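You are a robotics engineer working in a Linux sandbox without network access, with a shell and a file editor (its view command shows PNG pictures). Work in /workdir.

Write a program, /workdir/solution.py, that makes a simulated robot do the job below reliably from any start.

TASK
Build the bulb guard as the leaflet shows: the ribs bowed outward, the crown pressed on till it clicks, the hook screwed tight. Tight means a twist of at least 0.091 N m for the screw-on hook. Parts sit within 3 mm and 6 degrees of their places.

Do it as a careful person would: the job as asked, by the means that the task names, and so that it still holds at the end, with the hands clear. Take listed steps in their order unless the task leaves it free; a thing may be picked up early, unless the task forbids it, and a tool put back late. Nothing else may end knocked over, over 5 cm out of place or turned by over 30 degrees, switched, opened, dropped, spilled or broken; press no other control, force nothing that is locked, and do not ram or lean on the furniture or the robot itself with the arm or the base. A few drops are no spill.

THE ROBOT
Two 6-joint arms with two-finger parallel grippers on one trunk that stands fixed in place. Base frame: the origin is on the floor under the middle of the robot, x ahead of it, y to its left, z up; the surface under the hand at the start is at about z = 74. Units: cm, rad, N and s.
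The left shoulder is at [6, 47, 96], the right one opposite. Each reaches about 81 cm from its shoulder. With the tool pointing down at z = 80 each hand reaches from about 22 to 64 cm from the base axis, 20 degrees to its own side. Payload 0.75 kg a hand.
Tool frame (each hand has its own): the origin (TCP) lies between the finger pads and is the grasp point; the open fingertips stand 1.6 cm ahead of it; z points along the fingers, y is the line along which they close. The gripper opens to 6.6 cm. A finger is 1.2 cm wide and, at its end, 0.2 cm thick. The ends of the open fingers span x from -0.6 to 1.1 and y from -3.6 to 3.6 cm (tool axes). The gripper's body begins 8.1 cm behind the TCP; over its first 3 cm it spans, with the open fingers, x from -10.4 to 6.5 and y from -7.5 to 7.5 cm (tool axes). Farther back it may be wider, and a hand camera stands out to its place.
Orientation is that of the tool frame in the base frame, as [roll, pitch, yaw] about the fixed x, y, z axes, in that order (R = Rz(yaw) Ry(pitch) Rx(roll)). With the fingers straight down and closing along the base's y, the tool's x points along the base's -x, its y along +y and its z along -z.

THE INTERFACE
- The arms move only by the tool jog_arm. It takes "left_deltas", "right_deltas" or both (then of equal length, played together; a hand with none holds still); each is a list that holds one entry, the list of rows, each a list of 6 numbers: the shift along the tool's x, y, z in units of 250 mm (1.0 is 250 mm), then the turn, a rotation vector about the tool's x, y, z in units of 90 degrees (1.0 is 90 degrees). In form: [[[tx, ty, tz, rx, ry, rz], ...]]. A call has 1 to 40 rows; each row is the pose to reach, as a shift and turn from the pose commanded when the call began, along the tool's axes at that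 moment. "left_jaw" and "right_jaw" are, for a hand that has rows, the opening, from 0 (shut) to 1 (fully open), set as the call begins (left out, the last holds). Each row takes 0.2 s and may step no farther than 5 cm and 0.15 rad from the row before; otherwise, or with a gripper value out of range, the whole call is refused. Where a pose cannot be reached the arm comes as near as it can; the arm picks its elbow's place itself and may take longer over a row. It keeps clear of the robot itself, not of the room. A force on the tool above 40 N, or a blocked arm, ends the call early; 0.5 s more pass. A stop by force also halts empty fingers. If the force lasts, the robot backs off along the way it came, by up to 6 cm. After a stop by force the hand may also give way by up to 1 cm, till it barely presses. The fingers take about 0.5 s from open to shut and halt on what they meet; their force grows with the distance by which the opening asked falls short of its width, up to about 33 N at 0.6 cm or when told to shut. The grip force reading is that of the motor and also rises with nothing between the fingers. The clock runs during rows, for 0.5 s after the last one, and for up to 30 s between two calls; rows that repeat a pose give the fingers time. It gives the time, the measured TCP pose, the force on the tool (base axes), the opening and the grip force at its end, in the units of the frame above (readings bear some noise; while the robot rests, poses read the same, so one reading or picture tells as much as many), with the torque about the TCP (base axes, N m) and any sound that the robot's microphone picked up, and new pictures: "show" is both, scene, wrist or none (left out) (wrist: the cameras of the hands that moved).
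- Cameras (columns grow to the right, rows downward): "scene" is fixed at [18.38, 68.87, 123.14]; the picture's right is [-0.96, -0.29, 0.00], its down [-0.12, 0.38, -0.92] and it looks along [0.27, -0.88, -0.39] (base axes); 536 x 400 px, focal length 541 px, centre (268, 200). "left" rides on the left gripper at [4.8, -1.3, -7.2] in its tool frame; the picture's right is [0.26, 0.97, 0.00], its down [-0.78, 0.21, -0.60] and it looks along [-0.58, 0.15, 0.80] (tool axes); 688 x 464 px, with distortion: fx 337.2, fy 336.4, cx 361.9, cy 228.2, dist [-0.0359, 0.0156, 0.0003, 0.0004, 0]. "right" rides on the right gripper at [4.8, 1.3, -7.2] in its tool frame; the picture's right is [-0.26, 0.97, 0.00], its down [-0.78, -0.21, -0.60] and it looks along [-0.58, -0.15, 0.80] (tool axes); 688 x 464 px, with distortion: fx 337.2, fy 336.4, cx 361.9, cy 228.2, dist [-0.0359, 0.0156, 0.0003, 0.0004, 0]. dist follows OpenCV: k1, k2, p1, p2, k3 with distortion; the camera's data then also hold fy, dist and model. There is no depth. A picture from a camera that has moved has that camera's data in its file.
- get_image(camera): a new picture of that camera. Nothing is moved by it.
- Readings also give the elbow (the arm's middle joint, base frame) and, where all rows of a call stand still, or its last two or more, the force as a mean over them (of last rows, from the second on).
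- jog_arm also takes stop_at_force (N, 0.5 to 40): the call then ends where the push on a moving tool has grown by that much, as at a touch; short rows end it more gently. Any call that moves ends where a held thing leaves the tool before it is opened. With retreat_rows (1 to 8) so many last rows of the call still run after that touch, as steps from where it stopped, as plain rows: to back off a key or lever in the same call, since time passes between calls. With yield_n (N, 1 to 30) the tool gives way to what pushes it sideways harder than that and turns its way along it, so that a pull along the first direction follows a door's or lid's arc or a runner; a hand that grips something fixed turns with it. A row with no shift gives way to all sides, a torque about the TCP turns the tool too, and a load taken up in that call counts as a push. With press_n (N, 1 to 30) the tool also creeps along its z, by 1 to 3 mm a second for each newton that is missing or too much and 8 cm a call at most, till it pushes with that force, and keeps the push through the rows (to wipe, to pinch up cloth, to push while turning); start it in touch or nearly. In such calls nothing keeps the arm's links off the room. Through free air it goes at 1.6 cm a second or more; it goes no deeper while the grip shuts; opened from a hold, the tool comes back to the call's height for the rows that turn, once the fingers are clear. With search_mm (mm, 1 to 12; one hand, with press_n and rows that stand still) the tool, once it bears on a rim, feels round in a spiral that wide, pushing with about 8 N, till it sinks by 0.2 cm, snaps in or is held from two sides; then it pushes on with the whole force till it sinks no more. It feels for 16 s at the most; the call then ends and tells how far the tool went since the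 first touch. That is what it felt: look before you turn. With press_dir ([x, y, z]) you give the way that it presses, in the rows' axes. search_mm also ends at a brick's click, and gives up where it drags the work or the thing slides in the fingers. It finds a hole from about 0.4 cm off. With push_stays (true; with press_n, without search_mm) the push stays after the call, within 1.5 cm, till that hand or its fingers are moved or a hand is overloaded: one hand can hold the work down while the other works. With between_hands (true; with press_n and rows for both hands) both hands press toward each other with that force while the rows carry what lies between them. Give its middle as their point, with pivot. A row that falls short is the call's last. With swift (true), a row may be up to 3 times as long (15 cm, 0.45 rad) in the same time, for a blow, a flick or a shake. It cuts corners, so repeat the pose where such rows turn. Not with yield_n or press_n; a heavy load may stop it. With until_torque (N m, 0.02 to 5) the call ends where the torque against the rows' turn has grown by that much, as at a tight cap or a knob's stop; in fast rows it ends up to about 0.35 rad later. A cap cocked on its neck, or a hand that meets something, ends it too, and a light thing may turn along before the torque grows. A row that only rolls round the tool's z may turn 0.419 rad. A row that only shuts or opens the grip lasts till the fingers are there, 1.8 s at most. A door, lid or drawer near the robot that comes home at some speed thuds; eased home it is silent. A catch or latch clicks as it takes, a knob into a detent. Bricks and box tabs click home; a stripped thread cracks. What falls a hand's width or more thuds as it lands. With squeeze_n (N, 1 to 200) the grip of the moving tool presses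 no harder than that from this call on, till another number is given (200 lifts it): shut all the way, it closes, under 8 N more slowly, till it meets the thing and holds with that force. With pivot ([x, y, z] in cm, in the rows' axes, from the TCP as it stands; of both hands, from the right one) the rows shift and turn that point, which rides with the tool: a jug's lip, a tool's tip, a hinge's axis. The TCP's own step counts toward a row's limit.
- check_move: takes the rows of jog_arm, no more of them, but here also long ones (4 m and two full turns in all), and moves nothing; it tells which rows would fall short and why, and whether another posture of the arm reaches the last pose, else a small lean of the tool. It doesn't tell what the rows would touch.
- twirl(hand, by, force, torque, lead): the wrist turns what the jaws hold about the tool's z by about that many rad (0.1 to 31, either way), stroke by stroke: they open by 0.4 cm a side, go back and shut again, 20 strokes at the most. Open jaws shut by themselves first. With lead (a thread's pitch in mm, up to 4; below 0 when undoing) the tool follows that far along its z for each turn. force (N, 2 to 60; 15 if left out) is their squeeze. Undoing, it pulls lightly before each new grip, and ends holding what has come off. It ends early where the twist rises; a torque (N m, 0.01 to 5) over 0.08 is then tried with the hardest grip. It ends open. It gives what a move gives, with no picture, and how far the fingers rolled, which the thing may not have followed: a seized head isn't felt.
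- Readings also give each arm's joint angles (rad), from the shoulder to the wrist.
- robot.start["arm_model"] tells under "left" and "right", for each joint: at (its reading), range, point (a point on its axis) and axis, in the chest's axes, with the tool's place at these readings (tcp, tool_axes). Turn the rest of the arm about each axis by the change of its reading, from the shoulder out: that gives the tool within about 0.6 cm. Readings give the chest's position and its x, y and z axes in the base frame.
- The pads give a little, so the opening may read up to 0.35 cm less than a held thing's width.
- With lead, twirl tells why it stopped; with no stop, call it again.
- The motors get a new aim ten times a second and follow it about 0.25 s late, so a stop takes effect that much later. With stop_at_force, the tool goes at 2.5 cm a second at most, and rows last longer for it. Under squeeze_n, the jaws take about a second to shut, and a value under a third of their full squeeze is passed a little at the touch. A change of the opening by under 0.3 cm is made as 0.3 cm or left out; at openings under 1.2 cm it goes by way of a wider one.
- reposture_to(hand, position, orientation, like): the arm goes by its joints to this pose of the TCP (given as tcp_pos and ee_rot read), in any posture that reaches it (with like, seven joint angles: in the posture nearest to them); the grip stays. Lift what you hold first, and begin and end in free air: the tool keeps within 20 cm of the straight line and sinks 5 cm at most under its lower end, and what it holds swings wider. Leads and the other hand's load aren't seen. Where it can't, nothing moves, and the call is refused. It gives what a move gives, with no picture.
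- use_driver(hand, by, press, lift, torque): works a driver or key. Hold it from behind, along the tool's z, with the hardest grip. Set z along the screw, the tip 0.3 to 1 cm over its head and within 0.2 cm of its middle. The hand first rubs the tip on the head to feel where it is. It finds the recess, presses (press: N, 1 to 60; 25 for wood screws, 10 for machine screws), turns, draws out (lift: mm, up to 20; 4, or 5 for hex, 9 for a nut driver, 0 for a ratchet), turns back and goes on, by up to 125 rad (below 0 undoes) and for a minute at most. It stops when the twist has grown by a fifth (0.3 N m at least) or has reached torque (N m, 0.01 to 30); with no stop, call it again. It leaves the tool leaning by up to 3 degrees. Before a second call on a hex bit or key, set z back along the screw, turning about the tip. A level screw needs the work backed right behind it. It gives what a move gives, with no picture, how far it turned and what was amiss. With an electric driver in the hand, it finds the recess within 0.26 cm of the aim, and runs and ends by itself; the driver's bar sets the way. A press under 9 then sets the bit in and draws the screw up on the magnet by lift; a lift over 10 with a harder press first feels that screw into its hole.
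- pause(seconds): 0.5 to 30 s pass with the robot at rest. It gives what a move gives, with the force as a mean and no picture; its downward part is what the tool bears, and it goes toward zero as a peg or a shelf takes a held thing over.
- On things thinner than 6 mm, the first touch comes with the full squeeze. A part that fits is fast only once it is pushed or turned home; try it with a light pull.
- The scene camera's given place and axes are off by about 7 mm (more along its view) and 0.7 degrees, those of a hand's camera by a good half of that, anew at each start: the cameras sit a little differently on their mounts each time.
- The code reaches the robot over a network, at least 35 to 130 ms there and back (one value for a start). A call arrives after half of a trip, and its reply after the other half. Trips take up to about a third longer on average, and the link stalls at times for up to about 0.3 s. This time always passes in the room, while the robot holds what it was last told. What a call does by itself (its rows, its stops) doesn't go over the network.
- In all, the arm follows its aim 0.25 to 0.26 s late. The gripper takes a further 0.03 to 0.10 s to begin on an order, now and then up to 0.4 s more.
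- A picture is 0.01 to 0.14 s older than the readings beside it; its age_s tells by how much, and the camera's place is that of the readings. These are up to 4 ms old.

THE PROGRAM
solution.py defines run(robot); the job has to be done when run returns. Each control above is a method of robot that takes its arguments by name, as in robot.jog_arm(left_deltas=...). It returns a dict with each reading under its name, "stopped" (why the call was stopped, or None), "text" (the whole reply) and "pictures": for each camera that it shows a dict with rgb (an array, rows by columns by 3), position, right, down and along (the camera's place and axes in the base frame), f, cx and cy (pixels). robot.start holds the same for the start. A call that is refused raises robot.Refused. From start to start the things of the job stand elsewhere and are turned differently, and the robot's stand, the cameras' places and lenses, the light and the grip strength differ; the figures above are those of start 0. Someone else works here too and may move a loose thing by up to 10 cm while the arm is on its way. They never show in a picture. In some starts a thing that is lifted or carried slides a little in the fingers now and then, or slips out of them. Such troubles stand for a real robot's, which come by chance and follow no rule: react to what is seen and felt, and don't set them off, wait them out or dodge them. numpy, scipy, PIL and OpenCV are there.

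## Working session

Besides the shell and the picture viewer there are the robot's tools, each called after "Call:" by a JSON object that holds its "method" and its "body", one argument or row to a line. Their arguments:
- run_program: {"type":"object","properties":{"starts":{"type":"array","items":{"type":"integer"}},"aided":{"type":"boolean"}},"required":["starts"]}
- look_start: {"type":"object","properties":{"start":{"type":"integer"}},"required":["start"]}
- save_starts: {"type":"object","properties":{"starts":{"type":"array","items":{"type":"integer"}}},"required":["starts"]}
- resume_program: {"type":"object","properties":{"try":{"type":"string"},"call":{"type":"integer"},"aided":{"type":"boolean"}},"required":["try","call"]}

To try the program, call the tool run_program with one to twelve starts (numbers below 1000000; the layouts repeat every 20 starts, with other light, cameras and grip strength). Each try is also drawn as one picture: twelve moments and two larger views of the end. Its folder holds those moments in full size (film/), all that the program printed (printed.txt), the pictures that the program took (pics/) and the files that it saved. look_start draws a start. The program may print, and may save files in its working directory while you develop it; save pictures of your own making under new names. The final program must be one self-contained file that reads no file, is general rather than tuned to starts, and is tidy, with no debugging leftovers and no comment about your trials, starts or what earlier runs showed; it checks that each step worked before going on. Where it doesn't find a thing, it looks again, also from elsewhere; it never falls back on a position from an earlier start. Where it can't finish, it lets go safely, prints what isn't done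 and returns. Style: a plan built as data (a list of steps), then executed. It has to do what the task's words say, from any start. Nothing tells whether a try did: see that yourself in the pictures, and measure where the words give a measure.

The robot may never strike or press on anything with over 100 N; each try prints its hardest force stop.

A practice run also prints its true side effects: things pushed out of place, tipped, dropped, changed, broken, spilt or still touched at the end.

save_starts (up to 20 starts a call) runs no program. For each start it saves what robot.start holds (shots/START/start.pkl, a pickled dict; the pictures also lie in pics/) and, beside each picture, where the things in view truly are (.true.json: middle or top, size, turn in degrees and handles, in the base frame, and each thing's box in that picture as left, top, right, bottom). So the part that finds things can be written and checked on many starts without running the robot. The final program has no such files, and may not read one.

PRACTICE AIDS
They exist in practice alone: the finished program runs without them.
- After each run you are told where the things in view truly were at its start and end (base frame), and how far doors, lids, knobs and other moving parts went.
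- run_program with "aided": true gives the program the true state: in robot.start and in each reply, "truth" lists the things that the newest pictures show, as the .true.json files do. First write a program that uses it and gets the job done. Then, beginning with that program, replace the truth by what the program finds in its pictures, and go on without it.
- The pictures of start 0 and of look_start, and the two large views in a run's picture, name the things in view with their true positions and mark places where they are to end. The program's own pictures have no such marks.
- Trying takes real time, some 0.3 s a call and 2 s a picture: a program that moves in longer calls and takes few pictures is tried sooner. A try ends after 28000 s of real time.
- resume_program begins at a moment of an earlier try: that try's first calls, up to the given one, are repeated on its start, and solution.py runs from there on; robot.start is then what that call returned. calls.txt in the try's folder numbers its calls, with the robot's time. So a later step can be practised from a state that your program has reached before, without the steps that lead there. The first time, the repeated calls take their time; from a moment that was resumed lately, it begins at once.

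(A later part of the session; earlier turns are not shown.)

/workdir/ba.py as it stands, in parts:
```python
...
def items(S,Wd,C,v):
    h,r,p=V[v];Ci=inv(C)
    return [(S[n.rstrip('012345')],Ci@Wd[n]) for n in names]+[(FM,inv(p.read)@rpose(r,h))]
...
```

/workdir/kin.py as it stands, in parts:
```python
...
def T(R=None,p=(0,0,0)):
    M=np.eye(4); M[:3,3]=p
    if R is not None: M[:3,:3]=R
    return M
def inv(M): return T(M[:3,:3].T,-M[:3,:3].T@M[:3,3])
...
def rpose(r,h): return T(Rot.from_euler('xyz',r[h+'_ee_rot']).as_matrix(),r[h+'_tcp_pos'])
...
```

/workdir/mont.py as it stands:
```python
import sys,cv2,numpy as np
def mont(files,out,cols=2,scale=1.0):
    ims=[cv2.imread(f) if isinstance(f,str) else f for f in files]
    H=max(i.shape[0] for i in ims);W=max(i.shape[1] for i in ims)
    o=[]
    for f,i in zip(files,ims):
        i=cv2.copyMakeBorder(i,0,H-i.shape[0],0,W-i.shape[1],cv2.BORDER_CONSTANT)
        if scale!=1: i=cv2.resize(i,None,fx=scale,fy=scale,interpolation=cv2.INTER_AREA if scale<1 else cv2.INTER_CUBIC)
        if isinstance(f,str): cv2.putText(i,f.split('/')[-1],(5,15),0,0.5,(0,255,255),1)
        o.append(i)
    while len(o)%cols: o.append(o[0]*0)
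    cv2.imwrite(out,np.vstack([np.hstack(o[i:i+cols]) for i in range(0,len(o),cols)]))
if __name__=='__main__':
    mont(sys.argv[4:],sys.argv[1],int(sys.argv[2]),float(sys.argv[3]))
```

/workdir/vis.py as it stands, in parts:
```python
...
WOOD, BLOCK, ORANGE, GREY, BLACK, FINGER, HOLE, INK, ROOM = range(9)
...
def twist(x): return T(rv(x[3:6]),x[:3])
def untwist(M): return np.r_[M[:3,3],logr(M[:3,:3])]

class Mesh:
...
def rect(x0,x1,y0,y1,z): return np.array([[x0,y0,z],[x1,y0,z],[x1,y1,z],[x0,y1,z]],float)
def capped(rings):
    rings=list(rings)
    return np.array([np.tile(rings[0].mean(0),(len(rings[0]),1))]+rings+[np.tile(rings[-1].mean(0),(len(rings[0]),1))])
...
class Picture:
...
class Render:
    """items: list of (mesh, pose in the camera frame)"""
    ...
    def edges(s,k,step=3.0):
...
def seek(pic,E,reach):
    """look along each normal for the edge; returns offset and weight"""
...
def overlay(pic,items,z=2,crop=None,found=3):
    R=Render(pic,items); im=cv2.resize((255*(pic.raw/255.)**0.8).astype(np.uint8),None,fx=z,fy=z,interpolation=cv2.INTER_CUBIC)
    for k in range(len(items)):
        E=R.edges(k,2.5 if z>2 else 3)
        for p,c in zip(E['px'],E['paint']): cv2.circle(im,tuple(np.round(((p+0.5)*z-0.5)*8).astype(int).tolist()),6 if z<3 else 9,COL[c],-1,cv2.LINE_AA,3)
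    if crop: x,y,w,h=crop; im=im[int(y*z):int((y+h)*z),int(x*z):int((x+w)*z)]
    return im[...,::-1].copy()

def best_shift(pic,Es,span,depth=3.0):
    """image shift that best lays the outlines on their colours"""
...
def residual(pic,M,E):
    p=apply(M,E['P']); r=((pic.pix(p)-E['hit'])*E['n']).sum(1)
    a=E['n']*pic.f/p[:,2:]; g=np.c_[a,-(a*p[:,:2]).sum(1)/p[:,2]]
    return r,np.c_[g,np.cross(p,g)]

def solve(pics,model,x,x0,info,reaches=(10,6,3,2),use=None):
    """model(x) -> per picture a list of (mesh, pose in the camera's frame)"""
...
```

View /workdir/start0/pics/000_scene.png

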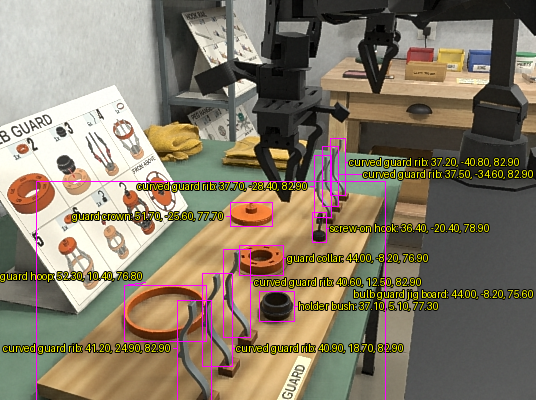

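```bash
cd /workdir && cat t1.py && cat ba.py && ls my runs runs/005_start18 runs/005_start18/pics shots/0 && cat shots/0/pics/*scene*.true.json | head -c 1500
```

```text
import pickle,time
from shapes import *
from mont import mont
L=pickle.load(open('runs/004_start0/log.pkl','rb'))+pickle.load(open('runs/003_start0/log.pkl','rb'))[131:134]
V=[(h,r,Picture(p)) for n,a,r,c in L for h,p in r['pictures'].items() if h!='scene']
S=build(G)
B=T(rz(-3.05),[44,-8.2,76.1])
W={'board':B,'blocks':B,'collar':B,'bush':B@T(None,[-7.5,13,0]),'hoop':B@T(None,[7.5,19,0]),'crown':B@T(None,[8.5,-17,0]),'hook':B@T(rz(-90),[-7,-12.5,0])}
for i,(x,y) in enumerate(holders(G)): W['rib%d'%i]=B@T(ry(3),[x,y,0])
if __name__=='__main__':
    out=[]
    for k in (3,8,17,33):
        h,r,p=V[k];C=inv(p.read)
        t=time.time()
        items=[(S[n.rstrip('012345')],C@M) for n,M in W.items()]+[(fingers(r[h+'_grip_width']),C@rpose(r,h))]
        R=Render(p,items);t1=time.time();E=[R.edges(k) for k in range(len(items))];t2=time.time();[seek(p,e,6) for e in E];print(t1-t,t2-t1,time.time()-t2,len(V))
        out.append(overlay(p,items,1))
    mont(out,'my/a.png')
import pickle,time,json,sys
import shapes
from shapes import *
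from mont import mont
from t1 import V,W
np.set_printoptions(precision=2,suppress=True,linewidth=200)
names=list(W); B=W['board']
O={n:np.zeros(6) for n in names}
def world(G,O):
    Wd=dict(W)
    for i,(x,y) in enumerate(holders(G)): Wd['rib%d'%i]=B@T(ry(3),[x,y,0])
    return {n:Wd[n]@twist(O[n]) for n in names}
def items(S,Wd,C,v):
    h,r,p=V[v];Ci=inv(C)
    return [(S[n.rstrip('012345')],Ci@Wd[n]) for n in names]+[(FM,inv(p.read)@rpose(r,h))]
FM=fingers(6.4,dict(F,x1=0.8,xb1=2.2,tb=4,zb=-5.5))
S=build(G);Wd=world(G,O);C=[]
try:
    C,G2,O=pickle.load(open('ba.pkl','rb'));G.update(G2)
except FileNotFoundError:
  for v,(h,r,p) in enumerate(V):
    R=Render(p,items(S,Wd,p.read,v)); d=best_shift(p,[R.edges(k) for k in range(len(names))],50)
    x=np.r_[0,0,0,d[1]/337,-d[0]/337,0]
    x,H,f=solve([p],lambda x:[items(S,Wd,p.read@twist(x),v)],x,np.zeros(6),np.diag([1,1,1,400,400,400.]),(16,12,8,6,4),use=lambda v,k:k<len(names))
    C.append(p.read@twist(x))
fixed={'cR','cH','bx','by','Bz','rH','rw','y0','dy','lx','rx','nw'}
gk=[k for k in G if k not in fixed]
ok=[(n,j) for n in names for j in ({'board':[],'blocks':[0,1,5],'collar':[0,1,5],'hook':[0,1,5]}.get(n,[0,1,3,4,5] if 'rib' in n else [0,1]))]
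gk+=['lx']
for reach in eval(sys.argv[1]):
    S=build(G);Wd=world(G,O);found={}
    for v,(h,r,p) in enumerate(V):
        R=Render(p,items(S,Wd,C[v],v))
        for k,n in enumerate(names):
            E=R.edges(k)
            if len(E['t'])<4: continue
            off,E['w']=seek(p,E,reach);E['hit']=E['px']+off[:,None]*E['n'];found[v,n]=E
    for it in range(2):
        S=build(G);Wd=world(G,O)
        N=6*len(V)+len(gk)+len(ok);H=np.zeros((N,N));b=np.zeros(N)
        def res(S,Wd,v,n):
            E=found[v,n];m=S[n.rstrip('012345')];E['P']=m.A[E['edge']]+E['t'][:,None]*(m.B[E['edge']]-m.A[E['edge']])
            return residual(V[v][2],inv(C[v])@Wd[n],E)
        alts=[(build(dict(G,**{k:G[k]+1e-3})),world(dict(G,**{k:G[k]+1e-3}),O)) for k in gk]+[(S,world(G,dict(O,**{n:O[n]+1e-3*np.eye(6)[j]}))) for n,j in ok]
        st=[]
        for (v,n),E in found.items():
            r,Jc=res(S,Wd,v,n);J=np.zeros((len(r),N));J[:,6*v:6*v+6]=-Jc
            for j,(S2,W2) in enumerate(alts):
                m=n.rstrip('012345')
                if np.abs(S2[m].A-S[m].A).max()>1e-9 or np.abs(W2[n]-Wd[n]).max()>1e-9: J[:,6*len(V)+j]=(res(S2,W2,v,n)[0]-r)/1e-3
            sc=max(reach/4,0.5);w=E['w']/(1+(r/sc)**2/2)**2
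            H+=J.T@(J*w[:,None]);b-=J.T@(w*r);st.append((n,(abs(r)<1)&(E['w']>0.2)))
        H+=np.eye(N)*5;d=np.linalg.solve(H,b)
        for v in range(len(V)): C[v]=C[v]@twist(d[6*v:6*v+6])
        for j,k in enumerate(gk): G[k]+=d[6*len(V)+j]
        for j,(n,i) in enumerate(ok): O[n][i]+=d[6*len(V)+len(gk)+j]
    print(reach,{n:round(np.concatenate([s for m,s in st if m==n]).mean(),2).item() for n in names})
print({k:round(float(G[k]),3) for k in G});print({n:np.r_[o[:3],np.degrees(o[3:])].round(2).tolist() for n,o in O.items()})
pickle.dump((C,G,O),open('ba.pkl','wb'))
S=build(G);Wd=world(G,O)
mont([overlay(V[v][2],items(S,Wd,C[v],v),1,crop=(0,0,688,400)) for v in(3,8,10,13,17,25,27,29,33)],'my/a.png',3,0.9)
my:
a.png
leaf.png
scenes.png

runs:
002_start0
003_start0
004_start0
005_start18
006_start0
006_start18

runs/005_start18:
calls.txt
film
film.png
log.pkl
pics
printed.txt
solution.py

runs/005_start18/pics:
000_left.json
000_left.png
000_right.json
000_right.png
000_scene.json
000_scene.png
008_left.json
008_left.png
009_right.json
009_right.png
011_left.json
011_left.png
012_right.json
012_right.png
015_left.json
015_left.png
016_right.json
016_right.png
018_left.json
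018_left.png
019_right.json
019_right.png
021_left.json
021_left.png
022_right.json
022_right.png

shots/0:
pics
start.pkl
{"time_s": 0.0, "things": [{"name": "guard collar", "centre": [44.0, -8.2, 76.9], "size": [7.8, 7.8, 1.6], "yaw": -93.0, "tilt": 0, "foot_top_z": [76.1, 77.7], "box": [239, 245, 283, 275]}, {"name": "holder bush", "centre": [37.1, 5.1, 77.3], "size": [5.0, 5.0, 2.5], "yaw": -93.0, "tilt": 0, "foot_top_z": [76.1, 78.6], "box": [259, 291, 294, 321]}, {"name": "curved guard rib", "centre": [40.6, 12.5, 82.9], "size": [3.2, 1.0, 13.8], "yaw": -3.0, "tilt": 3, "foot_top_z": [75.9, 89.9], "box": [223, 249, 250, 337]}, {"name": "curved guard rib", "centre": [40.9, 18.7, 82.9], "size": [3.2, 1.0, 13.8], "yaw": -3.0, "tilt": 3, "foot_top_z": [75.9, 89.9], "box": [202, 273, 232, 366]}, {"name": "curved guard rib", "centre": [41.2, 24.9, 82.9], "size": [3.2, 1.0, 13.8], "yaw": -3.0, "tilt": 3, "foot_top_z": [75.9, 89.9], "box": [177, 300, 211, 400]}, {"name": "curved guard rib", "centre": [37.7, -28.4, 82.9], "size": [3.2, 1.0, 13.8], "yaw": -3.0, "tilt": 3, "foot_top_z": [75.9, 89.9], "box": [314, 155, 331, 217]}, {"name": "curved guard rib", "centre": [37.5, -34.6, 82.9], "size": [3.2, 1.0, 13.8], "yaw": -3.0, "tilt": 3, "foot_top_z": [75.9, 89.9], "box": [322, 146, 338, 206]}, {"name": "curved guard rib", "centre": [37.2, -40.8, 82.9], "size": [3.2, 1.0, 13.8], "yaw": -3.0, "tilt": 3, "foot_top_z": [75.9, 89.9], "box": [330, 138, 345, 195]}, {"name": "guard hoop", "centre": [52.3, 10.4, 76.8], "size": [11.8, 11.8, 1.4], "yaw": -93.0, "tilt": 0, "foot_top_z": [76.1, 77.5], "box": [124
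```

```bash
cd /workdir && cat an1.py | head -80; python3 -c "
import pickle
C,G,O=pickle.load(open('ba.pkl','rb'))
print({k:round(float(v),3) for k,v in G.items()})
s=pickle.load(open('shots/0/start.pkl','rb'))
print(s.keys()); print(s['arm_model']['left']); print({k:v for k,v in s['pictures']['left'].items() if k!='rgb'})
"
```

```text
import pickle,numpy as np,sys
from kin import *
np.set_printoptions(precision=1,suppress=True,linewidth=220,floatmode='fixed')
L=pickle.load(open('runs/003_start0/log.pkl','rb'))
h='right';k=Kin(L[0][2],h)
pc=None;pq=None
for i,(n,a,r,c) in enumerate(L[2:],2):
    q=rq(r,h); qc,e=k.ik(c[h],q); qm,_=k.ik(rpose(r,h),q)
    F,J,_=k.fk(q,True)
    tau=J.T@np.r_[np.array(r[h+'_ft_force'])/100,r[h+'_wrist_torque']]
    if pc is not None and (i<22 or i>=70): print(i,'dcmd',' '.join('%6.0f'%v for v in (qc-pc)*1e3),'| dq',' '.join('%6.1f'%v for v in (qm-pq)*1e3),'| c-q',' '.join('%6.1f'%v for v in (qc-qm)*1e3),'| tau',' '.join('%5.2f'%v for v in tau))
    pc=qc;pq=qm
print(np.round((qm-q)*1e3,1))
{'cR': 3.9, 'cr': 2.104, 'cH': 1.6, 'sR': 3.006, 'sw': 0.537, 'sl': 1.04, 'ring': 4.655, 'bR': 2.117, 'br': 1.696, 'bF': 2.497, 'bz0': 1.197, 'bz1': 1.427, 'bH': 2.474, 'bR2': 2.044, 'hR': 5.932, 'hr': 5.546, 'hH': 1.375, 'kR': 4.257, 'kH': 1.256, 'kb': 1.193, 'kbz': 2.528, 'ks': 0.323, 'ksz': 3.333, 'nR': 1.3, 'nH': 1.043, 'nH2': 1.025, 'nr2': 1.303, 'lz': 3.79, 'lR': 1.405, 'lw': 0.27, 'rt': 0.447, 'rw': 1.0, 'r1': 2.67, 'r2': 5.504, 'r3': 9.447, 'r4': 11.963, 'rH': 13.8, 'rb': 2.201, 'rtop': 0.476, 'rc': 0.803, 'nz': 6.775, 'nx': 0.5, 'nh': 0.345, 'nw': 1.0, 'Bx': 1.944, 'By': 2.431, 'Bz': 1.2, 'bx': 15.5, 'by': 37.0, 'lx': -5.301, 'rx': -6.3, 'y0': 20.5, 'dy': 6.2}
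dict_keys(['stopped', 'text', 'time', 'left_tcp_pos', 'left_ee_rot', 'left_ft_force', 'left_wrist_torque', 'left_grip_width', 'left_grip_force', 'left_joint angles', 'left_elbow', 'right_tcp_pos', 'right_ee_rot', 'right_ft_force', 'right_wrist_torque', 'right_grip_width', 'right_grip_force', 'right_joint angles', 'right_elbow', 'chest position', 'chest axes', 'pictures', 'arm_model'])
{'at': [0.917, 0.35168, 0.0, 1.2994, 0.00017, 1.50465, 0.91508], 'range': [[-3.05433, 3.05433], [-1.81514, 1.22173], [0.0, 0.0], [0.03491, 3.10669], [-3.05433, 3.05433], [-1.8326, 2.19911], [-3.05433, 3.05433]], 'point': [[6.0, 47.0, -4.8], [6.0, 47.0, 0.0], [6.0, 47.0, 0.0], [15.69, 34.36, 26.11], [27.81, 18.53, 24.51], [33.87, 10.62, 23.71], [33.78, 10.74, 13.23]], 'axis': [[0.0, 0.0, -1.0], [0.7938, 0.6082, 0.0], [0.0, 0.0, 0.0], [0.7938, 0.6082, 0.0], [-0.6063, 0.7912, 0.0802], [0.7938, 0.6082, -0.0002], [0.0087, -0.0111, 0.9999]], 'slides': [False, False, False, False, False, False, False], 'tcp': [33.71, 10.84, 3.73], 'tool_axes': [[-1.0, 0.0011, 0.0079], [0.0012, 0.9999, 0.0111], [-0.0079, 0.0111, -0.9999]]}
{'position': array([ 28.95,   9.55, 106.99]), 'right': array([-0.2541,  0.9671,  0.0136]), 'down': array([0.7814, 0.197 , 0.5923]), 'along': array([ 0.5701,  0.1611, -0.8057]), 'f': 337.2, 'cx': 361.9, 'cy': 228.2, 'fy': 336.4, 'dist': array([-0.0359,  0.0156,  0.0003,  0.0004,  0.    ]), 'model': 'radial', 'age_s': 0.099}
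```

View /workdir/my/leaf.png

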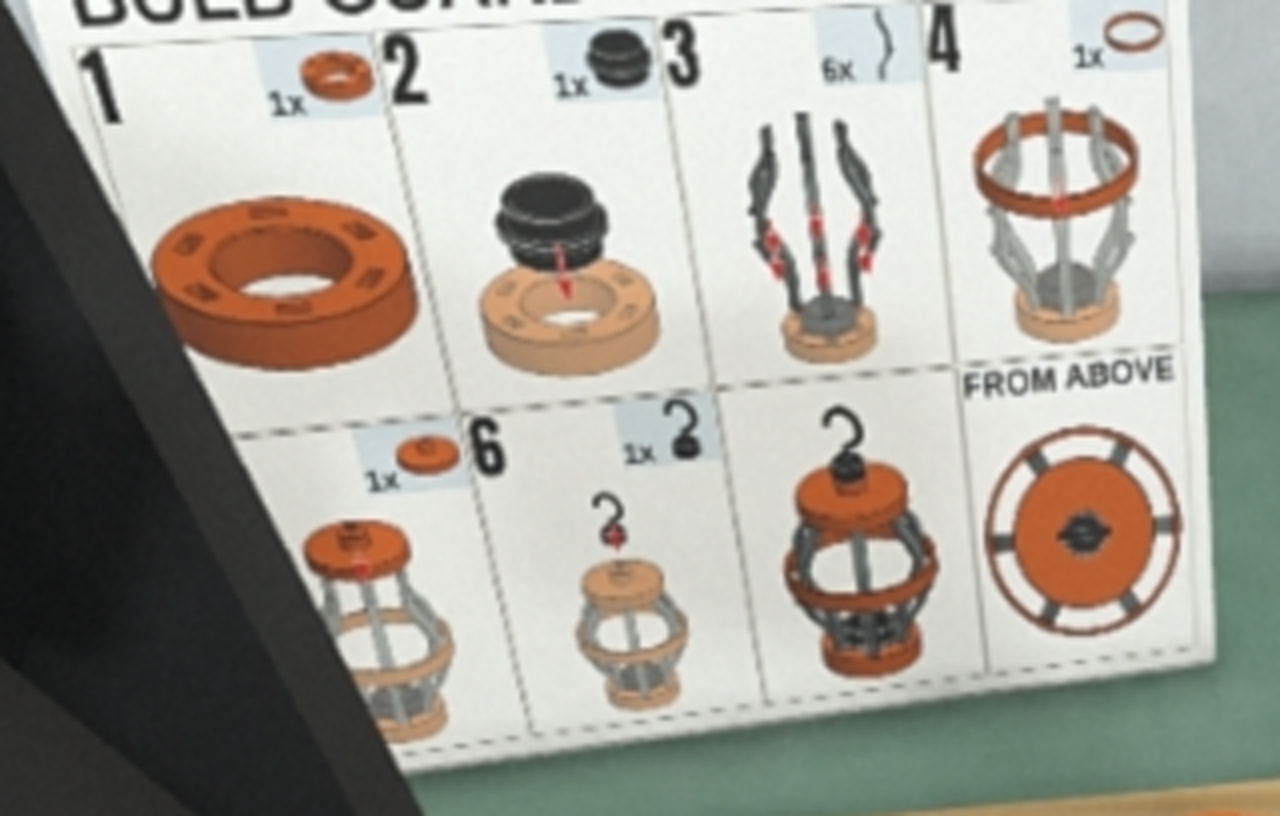

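```bash
cd /workdir && python3 mont.py my/b.png 3 0.8 runs/005_start18/pics/0{08_left,09_right,11_left,12_right,15_left,16_right,18_left,19_right,21_left}.png; cat runs/005_start18/solution.py; cat an2.py an3.py
```

```text
import sys; sys.path.insert(0,'/workdir')
from dev import *
def run(robot):
    a=A(robot)
    try:
        a.rep('left',T(down(),[32,25,104]))
        a.rep('right',T(down(),[32,-25,104]))
        a.path('right',T(down(60,10),[35,-3,95]))
        a.path('left',T(down(-70,55),[33,6,96]))
        for yaw,j in((60,1),(105,0.2),(150,0.2),(195,0.0),(195,0.5)):
            a.path('right',T(down(yaw,0),[35,-3,95]),jaw=j,hold=3)
            a.call('get_image',camera='left'); a.call('get_image',camera='right')
        a.path('left',T(down(),[32,25,104]))
        # repeatability
        h='right'
        a.path(h,T(down(60,0),[35,0,94]))
        for i in range(12): a.go(h,a.cmd[h],quiet=True)
        k=a.kin[h]
        q,_=k.ik(rpose(a.last,h),rq(a.last,h))
        M=k.fk(q+np.array([0,-0.024,-0.008,0,0,0]))
        for i in range(25): a.go(h,M,quiet=True)
        for i in range(5): a.call('pause',seconds=0.5)
        for i in range(8): a.go(h,M,quiet=True,hold=6)
    finally: a.save()
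import pickle
from shapes import *
from t1 import V,L
from scipy.optimize import least_squares
np.set_printoptions(precision=2,suppress=True,linewidth=200)
C,G,O=pickle.load(open('ba.pkl','rb'))
for hand in('right','left'):
    k=Kin(L[0][2],hand)
    D=[(r,p,C[v]) for v,(h,r,p) in enumerate(V) if h==hand]
    mount=inv(rpose(D[1][0],hand))@D[1][1].read
    print(hand,'mount',untwist(mount))
    def grav(q):
        F,J,P=k.fk(q,True)
        # moment arms about each joint of: hand, forearm, upper arm
        A=J[3:].T; pts=[(F[:3,3]-10*F[:3,2],5),((P[2]+P[4])/2,2),((P[1]+P[2])/2,1)]
        return np.array([[np.cross(A[j],p-P[j])[2]*-1 if j<=last else 0 for j in range(6)] for p,last in pts])
    def pred(x,r,mode):
        q,_=k.ik(rpose(r,hand),rq(r,hand)); g=grav(q); tau=0.9*g[0]+0.5*g[1]+0.8*g[2]
        dq=x[:6].copy()
        if mode>=1: dq+=x[12:18]*tau/30
        if mode>=2: dq+=x[18:24]*np.tanh(tau/1.0)
        return k.fk(q+dq)@mount@twist(x[6:12]),q,tau
    for mode in(0,1,2):
        def f(x):
            return np.concatenate([untwist(inv(pred(x,r,mode)[0])@c)*[10,10,10,200,200,200] for r,p,c in D]+[x[:6]*10,x[6:9]*2,x[9:12]*100,x[12:]*5])
        s=least_squares(f,np.zeros(24),loss='soft_l1',f_scale=2)
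        x=s.x;res=np.array([untwist(inv(pred(x,r,mode)[0])@c) for r,p,c in D]);res[:,3:]=np.degrees(res[:,3:])
        print(mode,'off',np.degrees(x[:6]),'mount',x[6:9],np.degrees(x[9:12]),'comp',np.degrees(x[12:18]),'back',np.degrees(x[18:]),'rms',res.std(0))
    for r,p,c in D:
        P,q,tau=pred(x,r,2)
        qt,_=k.ik(c@inv(mount@twist(x[6:12])),q)
        print(q,tau.round(0),'dq',np.degrees(qt-q))
import pickle,sys
from kin import *
for d in sys.argv[1:]:
  L=pickle.load(open(d+'/log.pkl','rb'))
  h='right';k=Kin(L[0][2],h);out=[]
  for i,(n,a,r,c) in enumerate(L):
    if i<4: continue
    q=rq(r,h); qc,e=k.ik(c[h],q); qm,_=k.ik(rpose(r,h),q)
    foot=(rpose(r,h)@[0,0,13,1])[:3]
    out.append('%2d '%i+' '.join('%5.1f'%v for v in (qc-qm)*1e3)+' |'+' '.join('%5.1f'%v for v in r.get(h+'_mean force',r[h+'_ft_force']))+' |'+' '.join('%5.2f'%v for v in r[h+'_wrist_torque']))
  try: tot=[x+'   ||  '+y for x,y in zip(tot,out)]
  except NameError: tot=out
print('\n'.join(tot))
```

View /workdir/my/b.png

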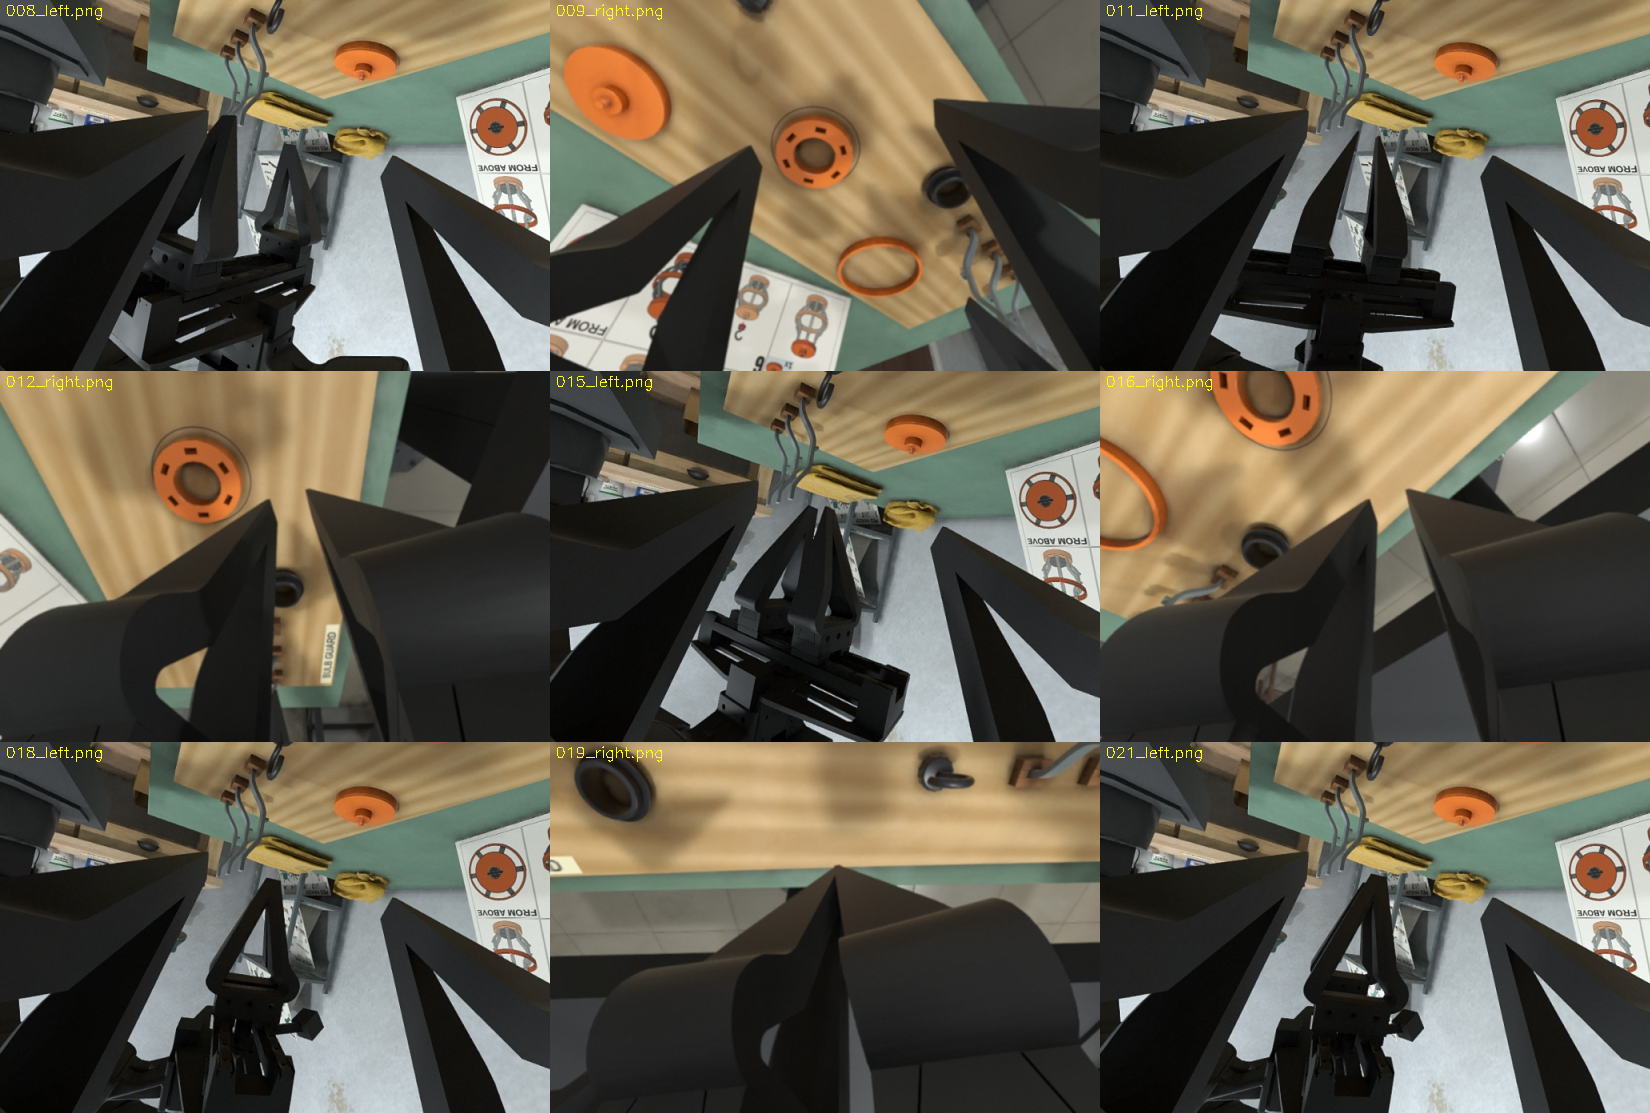

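```bash
cd /workdir && cat > fing.py <<'E'
import pickle,sys
from vis import *
from mont import mont
np.set_printoptions(precision=2,suppress=True,linewidth=200)
V=[];grp=[]
for s in range(20):
    r=pickle.load(open(f'shots/{s}/start.pkl','rb'))
    for h in('left','right'):
        p=Picture(r['pictures'][h]); V.append((p,inv(rpose(r,h))@p.read,r[h+'_grip_width'],2*s+(h=='right')))
        if s<4: print(h,untwist(V[-1][1]),p.f,p.c)
L=pickle.load(open('runs/005_start18/log.pkl','rb'))
for n,a,r,c in L[1:]:
    if 'left_tcp_pos' in r: last=r
    if n=='get_image' and a['camera']=='right':
        p=Picture(r['pictures']['right']); V.append((p,inv(rpose(last,'right'))@p.read,last['right_grip_width'],37))
F=dict(x0=-0.55,x1=0.55,xb0=-1.0,xb1=1.5,i0=0,o0=0.2,ib=0.3,ob=1.6,tip=1.6,zb=-1.9)
def fingers(w,F):
    g=type('g',(),F);parts=[]
    for sgn in(1,-1):
        rings=[]
        for t in np.linspace(1,0,3):
            y=sorted([sgn*(w/2+g.i0+(g.ib-g.i0)*t),sgn*(w/2+g.o0+(g.ob-g.o0)*t)])
            rings.append(rect(g.x0+(g.xb0-g.x0)*t,g.x1+(g.xb1-g.x1)*t,y[0],y[1],g.tip+(g.zb-g.tip)*t))
        parts.append((capped(rings),FINGER))
    return Mesh(parts)
X=np.zeros((40,6))
try: F,X=pickle.load(open('fing.pkl','rb'))
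except FileNotFoundError:
    for p,M,w,g in V[:40]:
        R=Render(p,[(fingers(w,F),inv(M))]);E=R.edges(0);ok=E['P'][:,2]>-1.5;d=best_shift(p,[{k:v[ok] for k,v in E.items()}],30)
        X[g,:2]=-d/337*10
fk=[k for k in F if k not in('zb',)]
if __name__=='__main__':
  for reach in eval(sys.argv[1]):
    found=[]
    for p,M,w,g in V:
        R=Render(p,[(fingers(w,F),inv(M@twist(X[g])))]);E=R.edges(0);ok=(E['P'][:,2]>-1.5)&~E['plain'];E={k:v[ok] for k,v in E.items()}
        off,E['w']=seek(p,E,reach);E['hit']=E['px']+off[:,None]*E['n'];found.append(E)
    for it in range(3):
        N=240+len(fk);H=np.zeros((N,N));b=np.zeros(N);st=[]
        for (p,M,w,g),E in zip(V,found):
            def res(F):
                m=fingers(w,F);E['P']=m.A[E['edge']]+E['t'][:,None]*(m.B[E['edge']]-m.A[E['edge']])
                return residual(p,inv(M@twist(X[g])),E)
            r,Jc=res(F);J=np.zeros((len(r),N));J[:,6*g:6*g+6]=-Jc
            for j,k in enumerate(fk): J[:,240+j]=(res(dict(F,**{k:F[k]+1e-3}))[0]-r)/1e-3
            sc=max(reach/4,0.7);wt=0.2*E['w']/(1+(r/sc)**2/2)**2
            H+=J.T@(J*wt[:,None]);b-=J.T@(wt*r);st.append((abs(r)<1)&(E['w']>0.2))
        pr=np.tile([1/.25**2]*3+[1/.005**2]*3,40);H[:240,:240]+=np.diag(pr);b[:240]-=pr*X.ravel()
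        H[240:,240:]+=np.eye(len(fk))*10
        d=np.linalg.solve(H,b);X+=d[:240].reshape(-1,6)
        for j,k in enumerate(fk): F[k]+=d[240+j]
    print(reach,np.concatenate(st).mean(),{k:round(float(v),2) for k,v in F.items()})
  print(X.mean(0),X.std(0)*[1,1,1,57,57,57])
  pickle.dump((F,X),open('fing.pkl','wb'))
  mont([overlay(V[v][0],[(fingers(V[v][2],F),inv(V[v][1]@twist(X[V[v][3]])))],2,crop=(150,90,420,200)) for v in(0,1,6,9,41,43)],'my/a.png',2,1)
E
python3 fing.py "(20,15,10,8,6,4,3,3)"
```

```text
left [ 4.83 -1.22 -7.24 -0.54 -0.42  1.26] [337.2 336.4] [361.9 228.2]
right [ 4.84  1.32 -7.22 -0.45 -0.58  1.76] [337.2 336.4] [361.9 228.2]
left [ 4.78 -1.22 -7.22 -0.54 -0.42  1.27] [337.2 336.4] [361.9 228.2]
right [ 4.83  1.29 -7.24 -0.45 -0.58  1.76] [337.2 336.4] [361.9 228.2]
left [ 4.8  -1.21 -7.22 -0.54 -0.42  1.26] [337.2 336.4] [361.9 228.2]
right [ 4.82  1.3  -7.23 -0.45 -0.58  1.76] [337.2 336.4] [361.9 228.2]
left [ 4.81 -1.34 -7.24 -0.54 -0.42  1.26] [337.2 336.4] [361.9 228.2]
right [ 4.84  1.28 -7.25 -0.45 -0.58  1.76] [337.2 336.4] [361.9 228.2]
20 0.85396911406123 {'x0': -0.16, 'x1': 0.84, 'xb0': -1.35, 'xb1': 1.56, 'i0': 0.0, 'o0': 0.27, 'ib': 0.38, 'ob': 1.93, 'tip': 1.71, 'zb': -1.9}
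15 0.9265980811466883 {'x0': -0.15, 'x1': 0.85, 'xb0': -1.44, 'xb1': 1.55, 'i0': 0.01, 'o0': 0.2, 'ib': 0.36, 'ob': 1.79, 'tip': 1.68, 'zb': -1.9}
10 0.9332218372954246 {'x0': -0.15, 'x1': 0.85, 'xb0': -1.43, 'xb1': 1.55, 'i0': 0.01, 'o0': 0.19, 'ib': 0.36, 'ob': 1.79, 'tip': 1.68, 'zb': -1.9}
8 0.93479301268246 {'x0': -0.15, 'x1': 0.85, 'xb0': -1.43, 'xb1': 1.55, 'i0': 0.01, 'o0': 0.19, 'ib': 0.36, 'ob': 1.79, 'tip': 1.68, 'zb': -1.9}
6 0.9366315285098227 {'x0': -0.15, 'x1': 0.85, 'xb0': -1.42, 'xb1': 1.55, 'i0': 0.01, 'o0': 0.19, 'ib': 0.36, 'ob': 1.78, 'tip': 1.68, 'zb': -1.9}
4 0.9387534526239942 {'x0': -0.14, 'x1': 0.85, 'xb0': -1.42, 'xb1': 1.56, 'i0': 0.01, 'o0': 0.18, 'ib': 0.35, 'ob': 1.77, 'tip': 1.68, 'zb': -1.9}
3 0.9391461214672279 {'x0': -0.14, 'x1': 0.86, 'xb0': -1.41, 'xb1': 1.56, 'i0': 0.01, 'o0': 0.18, 'ib': 0.35, 'ob': 1.76, 'tip': 1.68, 'zb': -1.9}
3 0.9389129389129389 {'x0': -0.14, 'x1': 0.86, 'xb0': -1.41, 'xb1': 1.56, 'i0': 0.01, 'o0': 0.18, 'ib': 0.35, 'ob': 1.76, 'tip': 1.68, 'zb': -1.9}
[ 0.06 -0.   -0.   -0.    0.    0.  ] [0.2  0.24 0.51 0.13 0.08 0.23]
```

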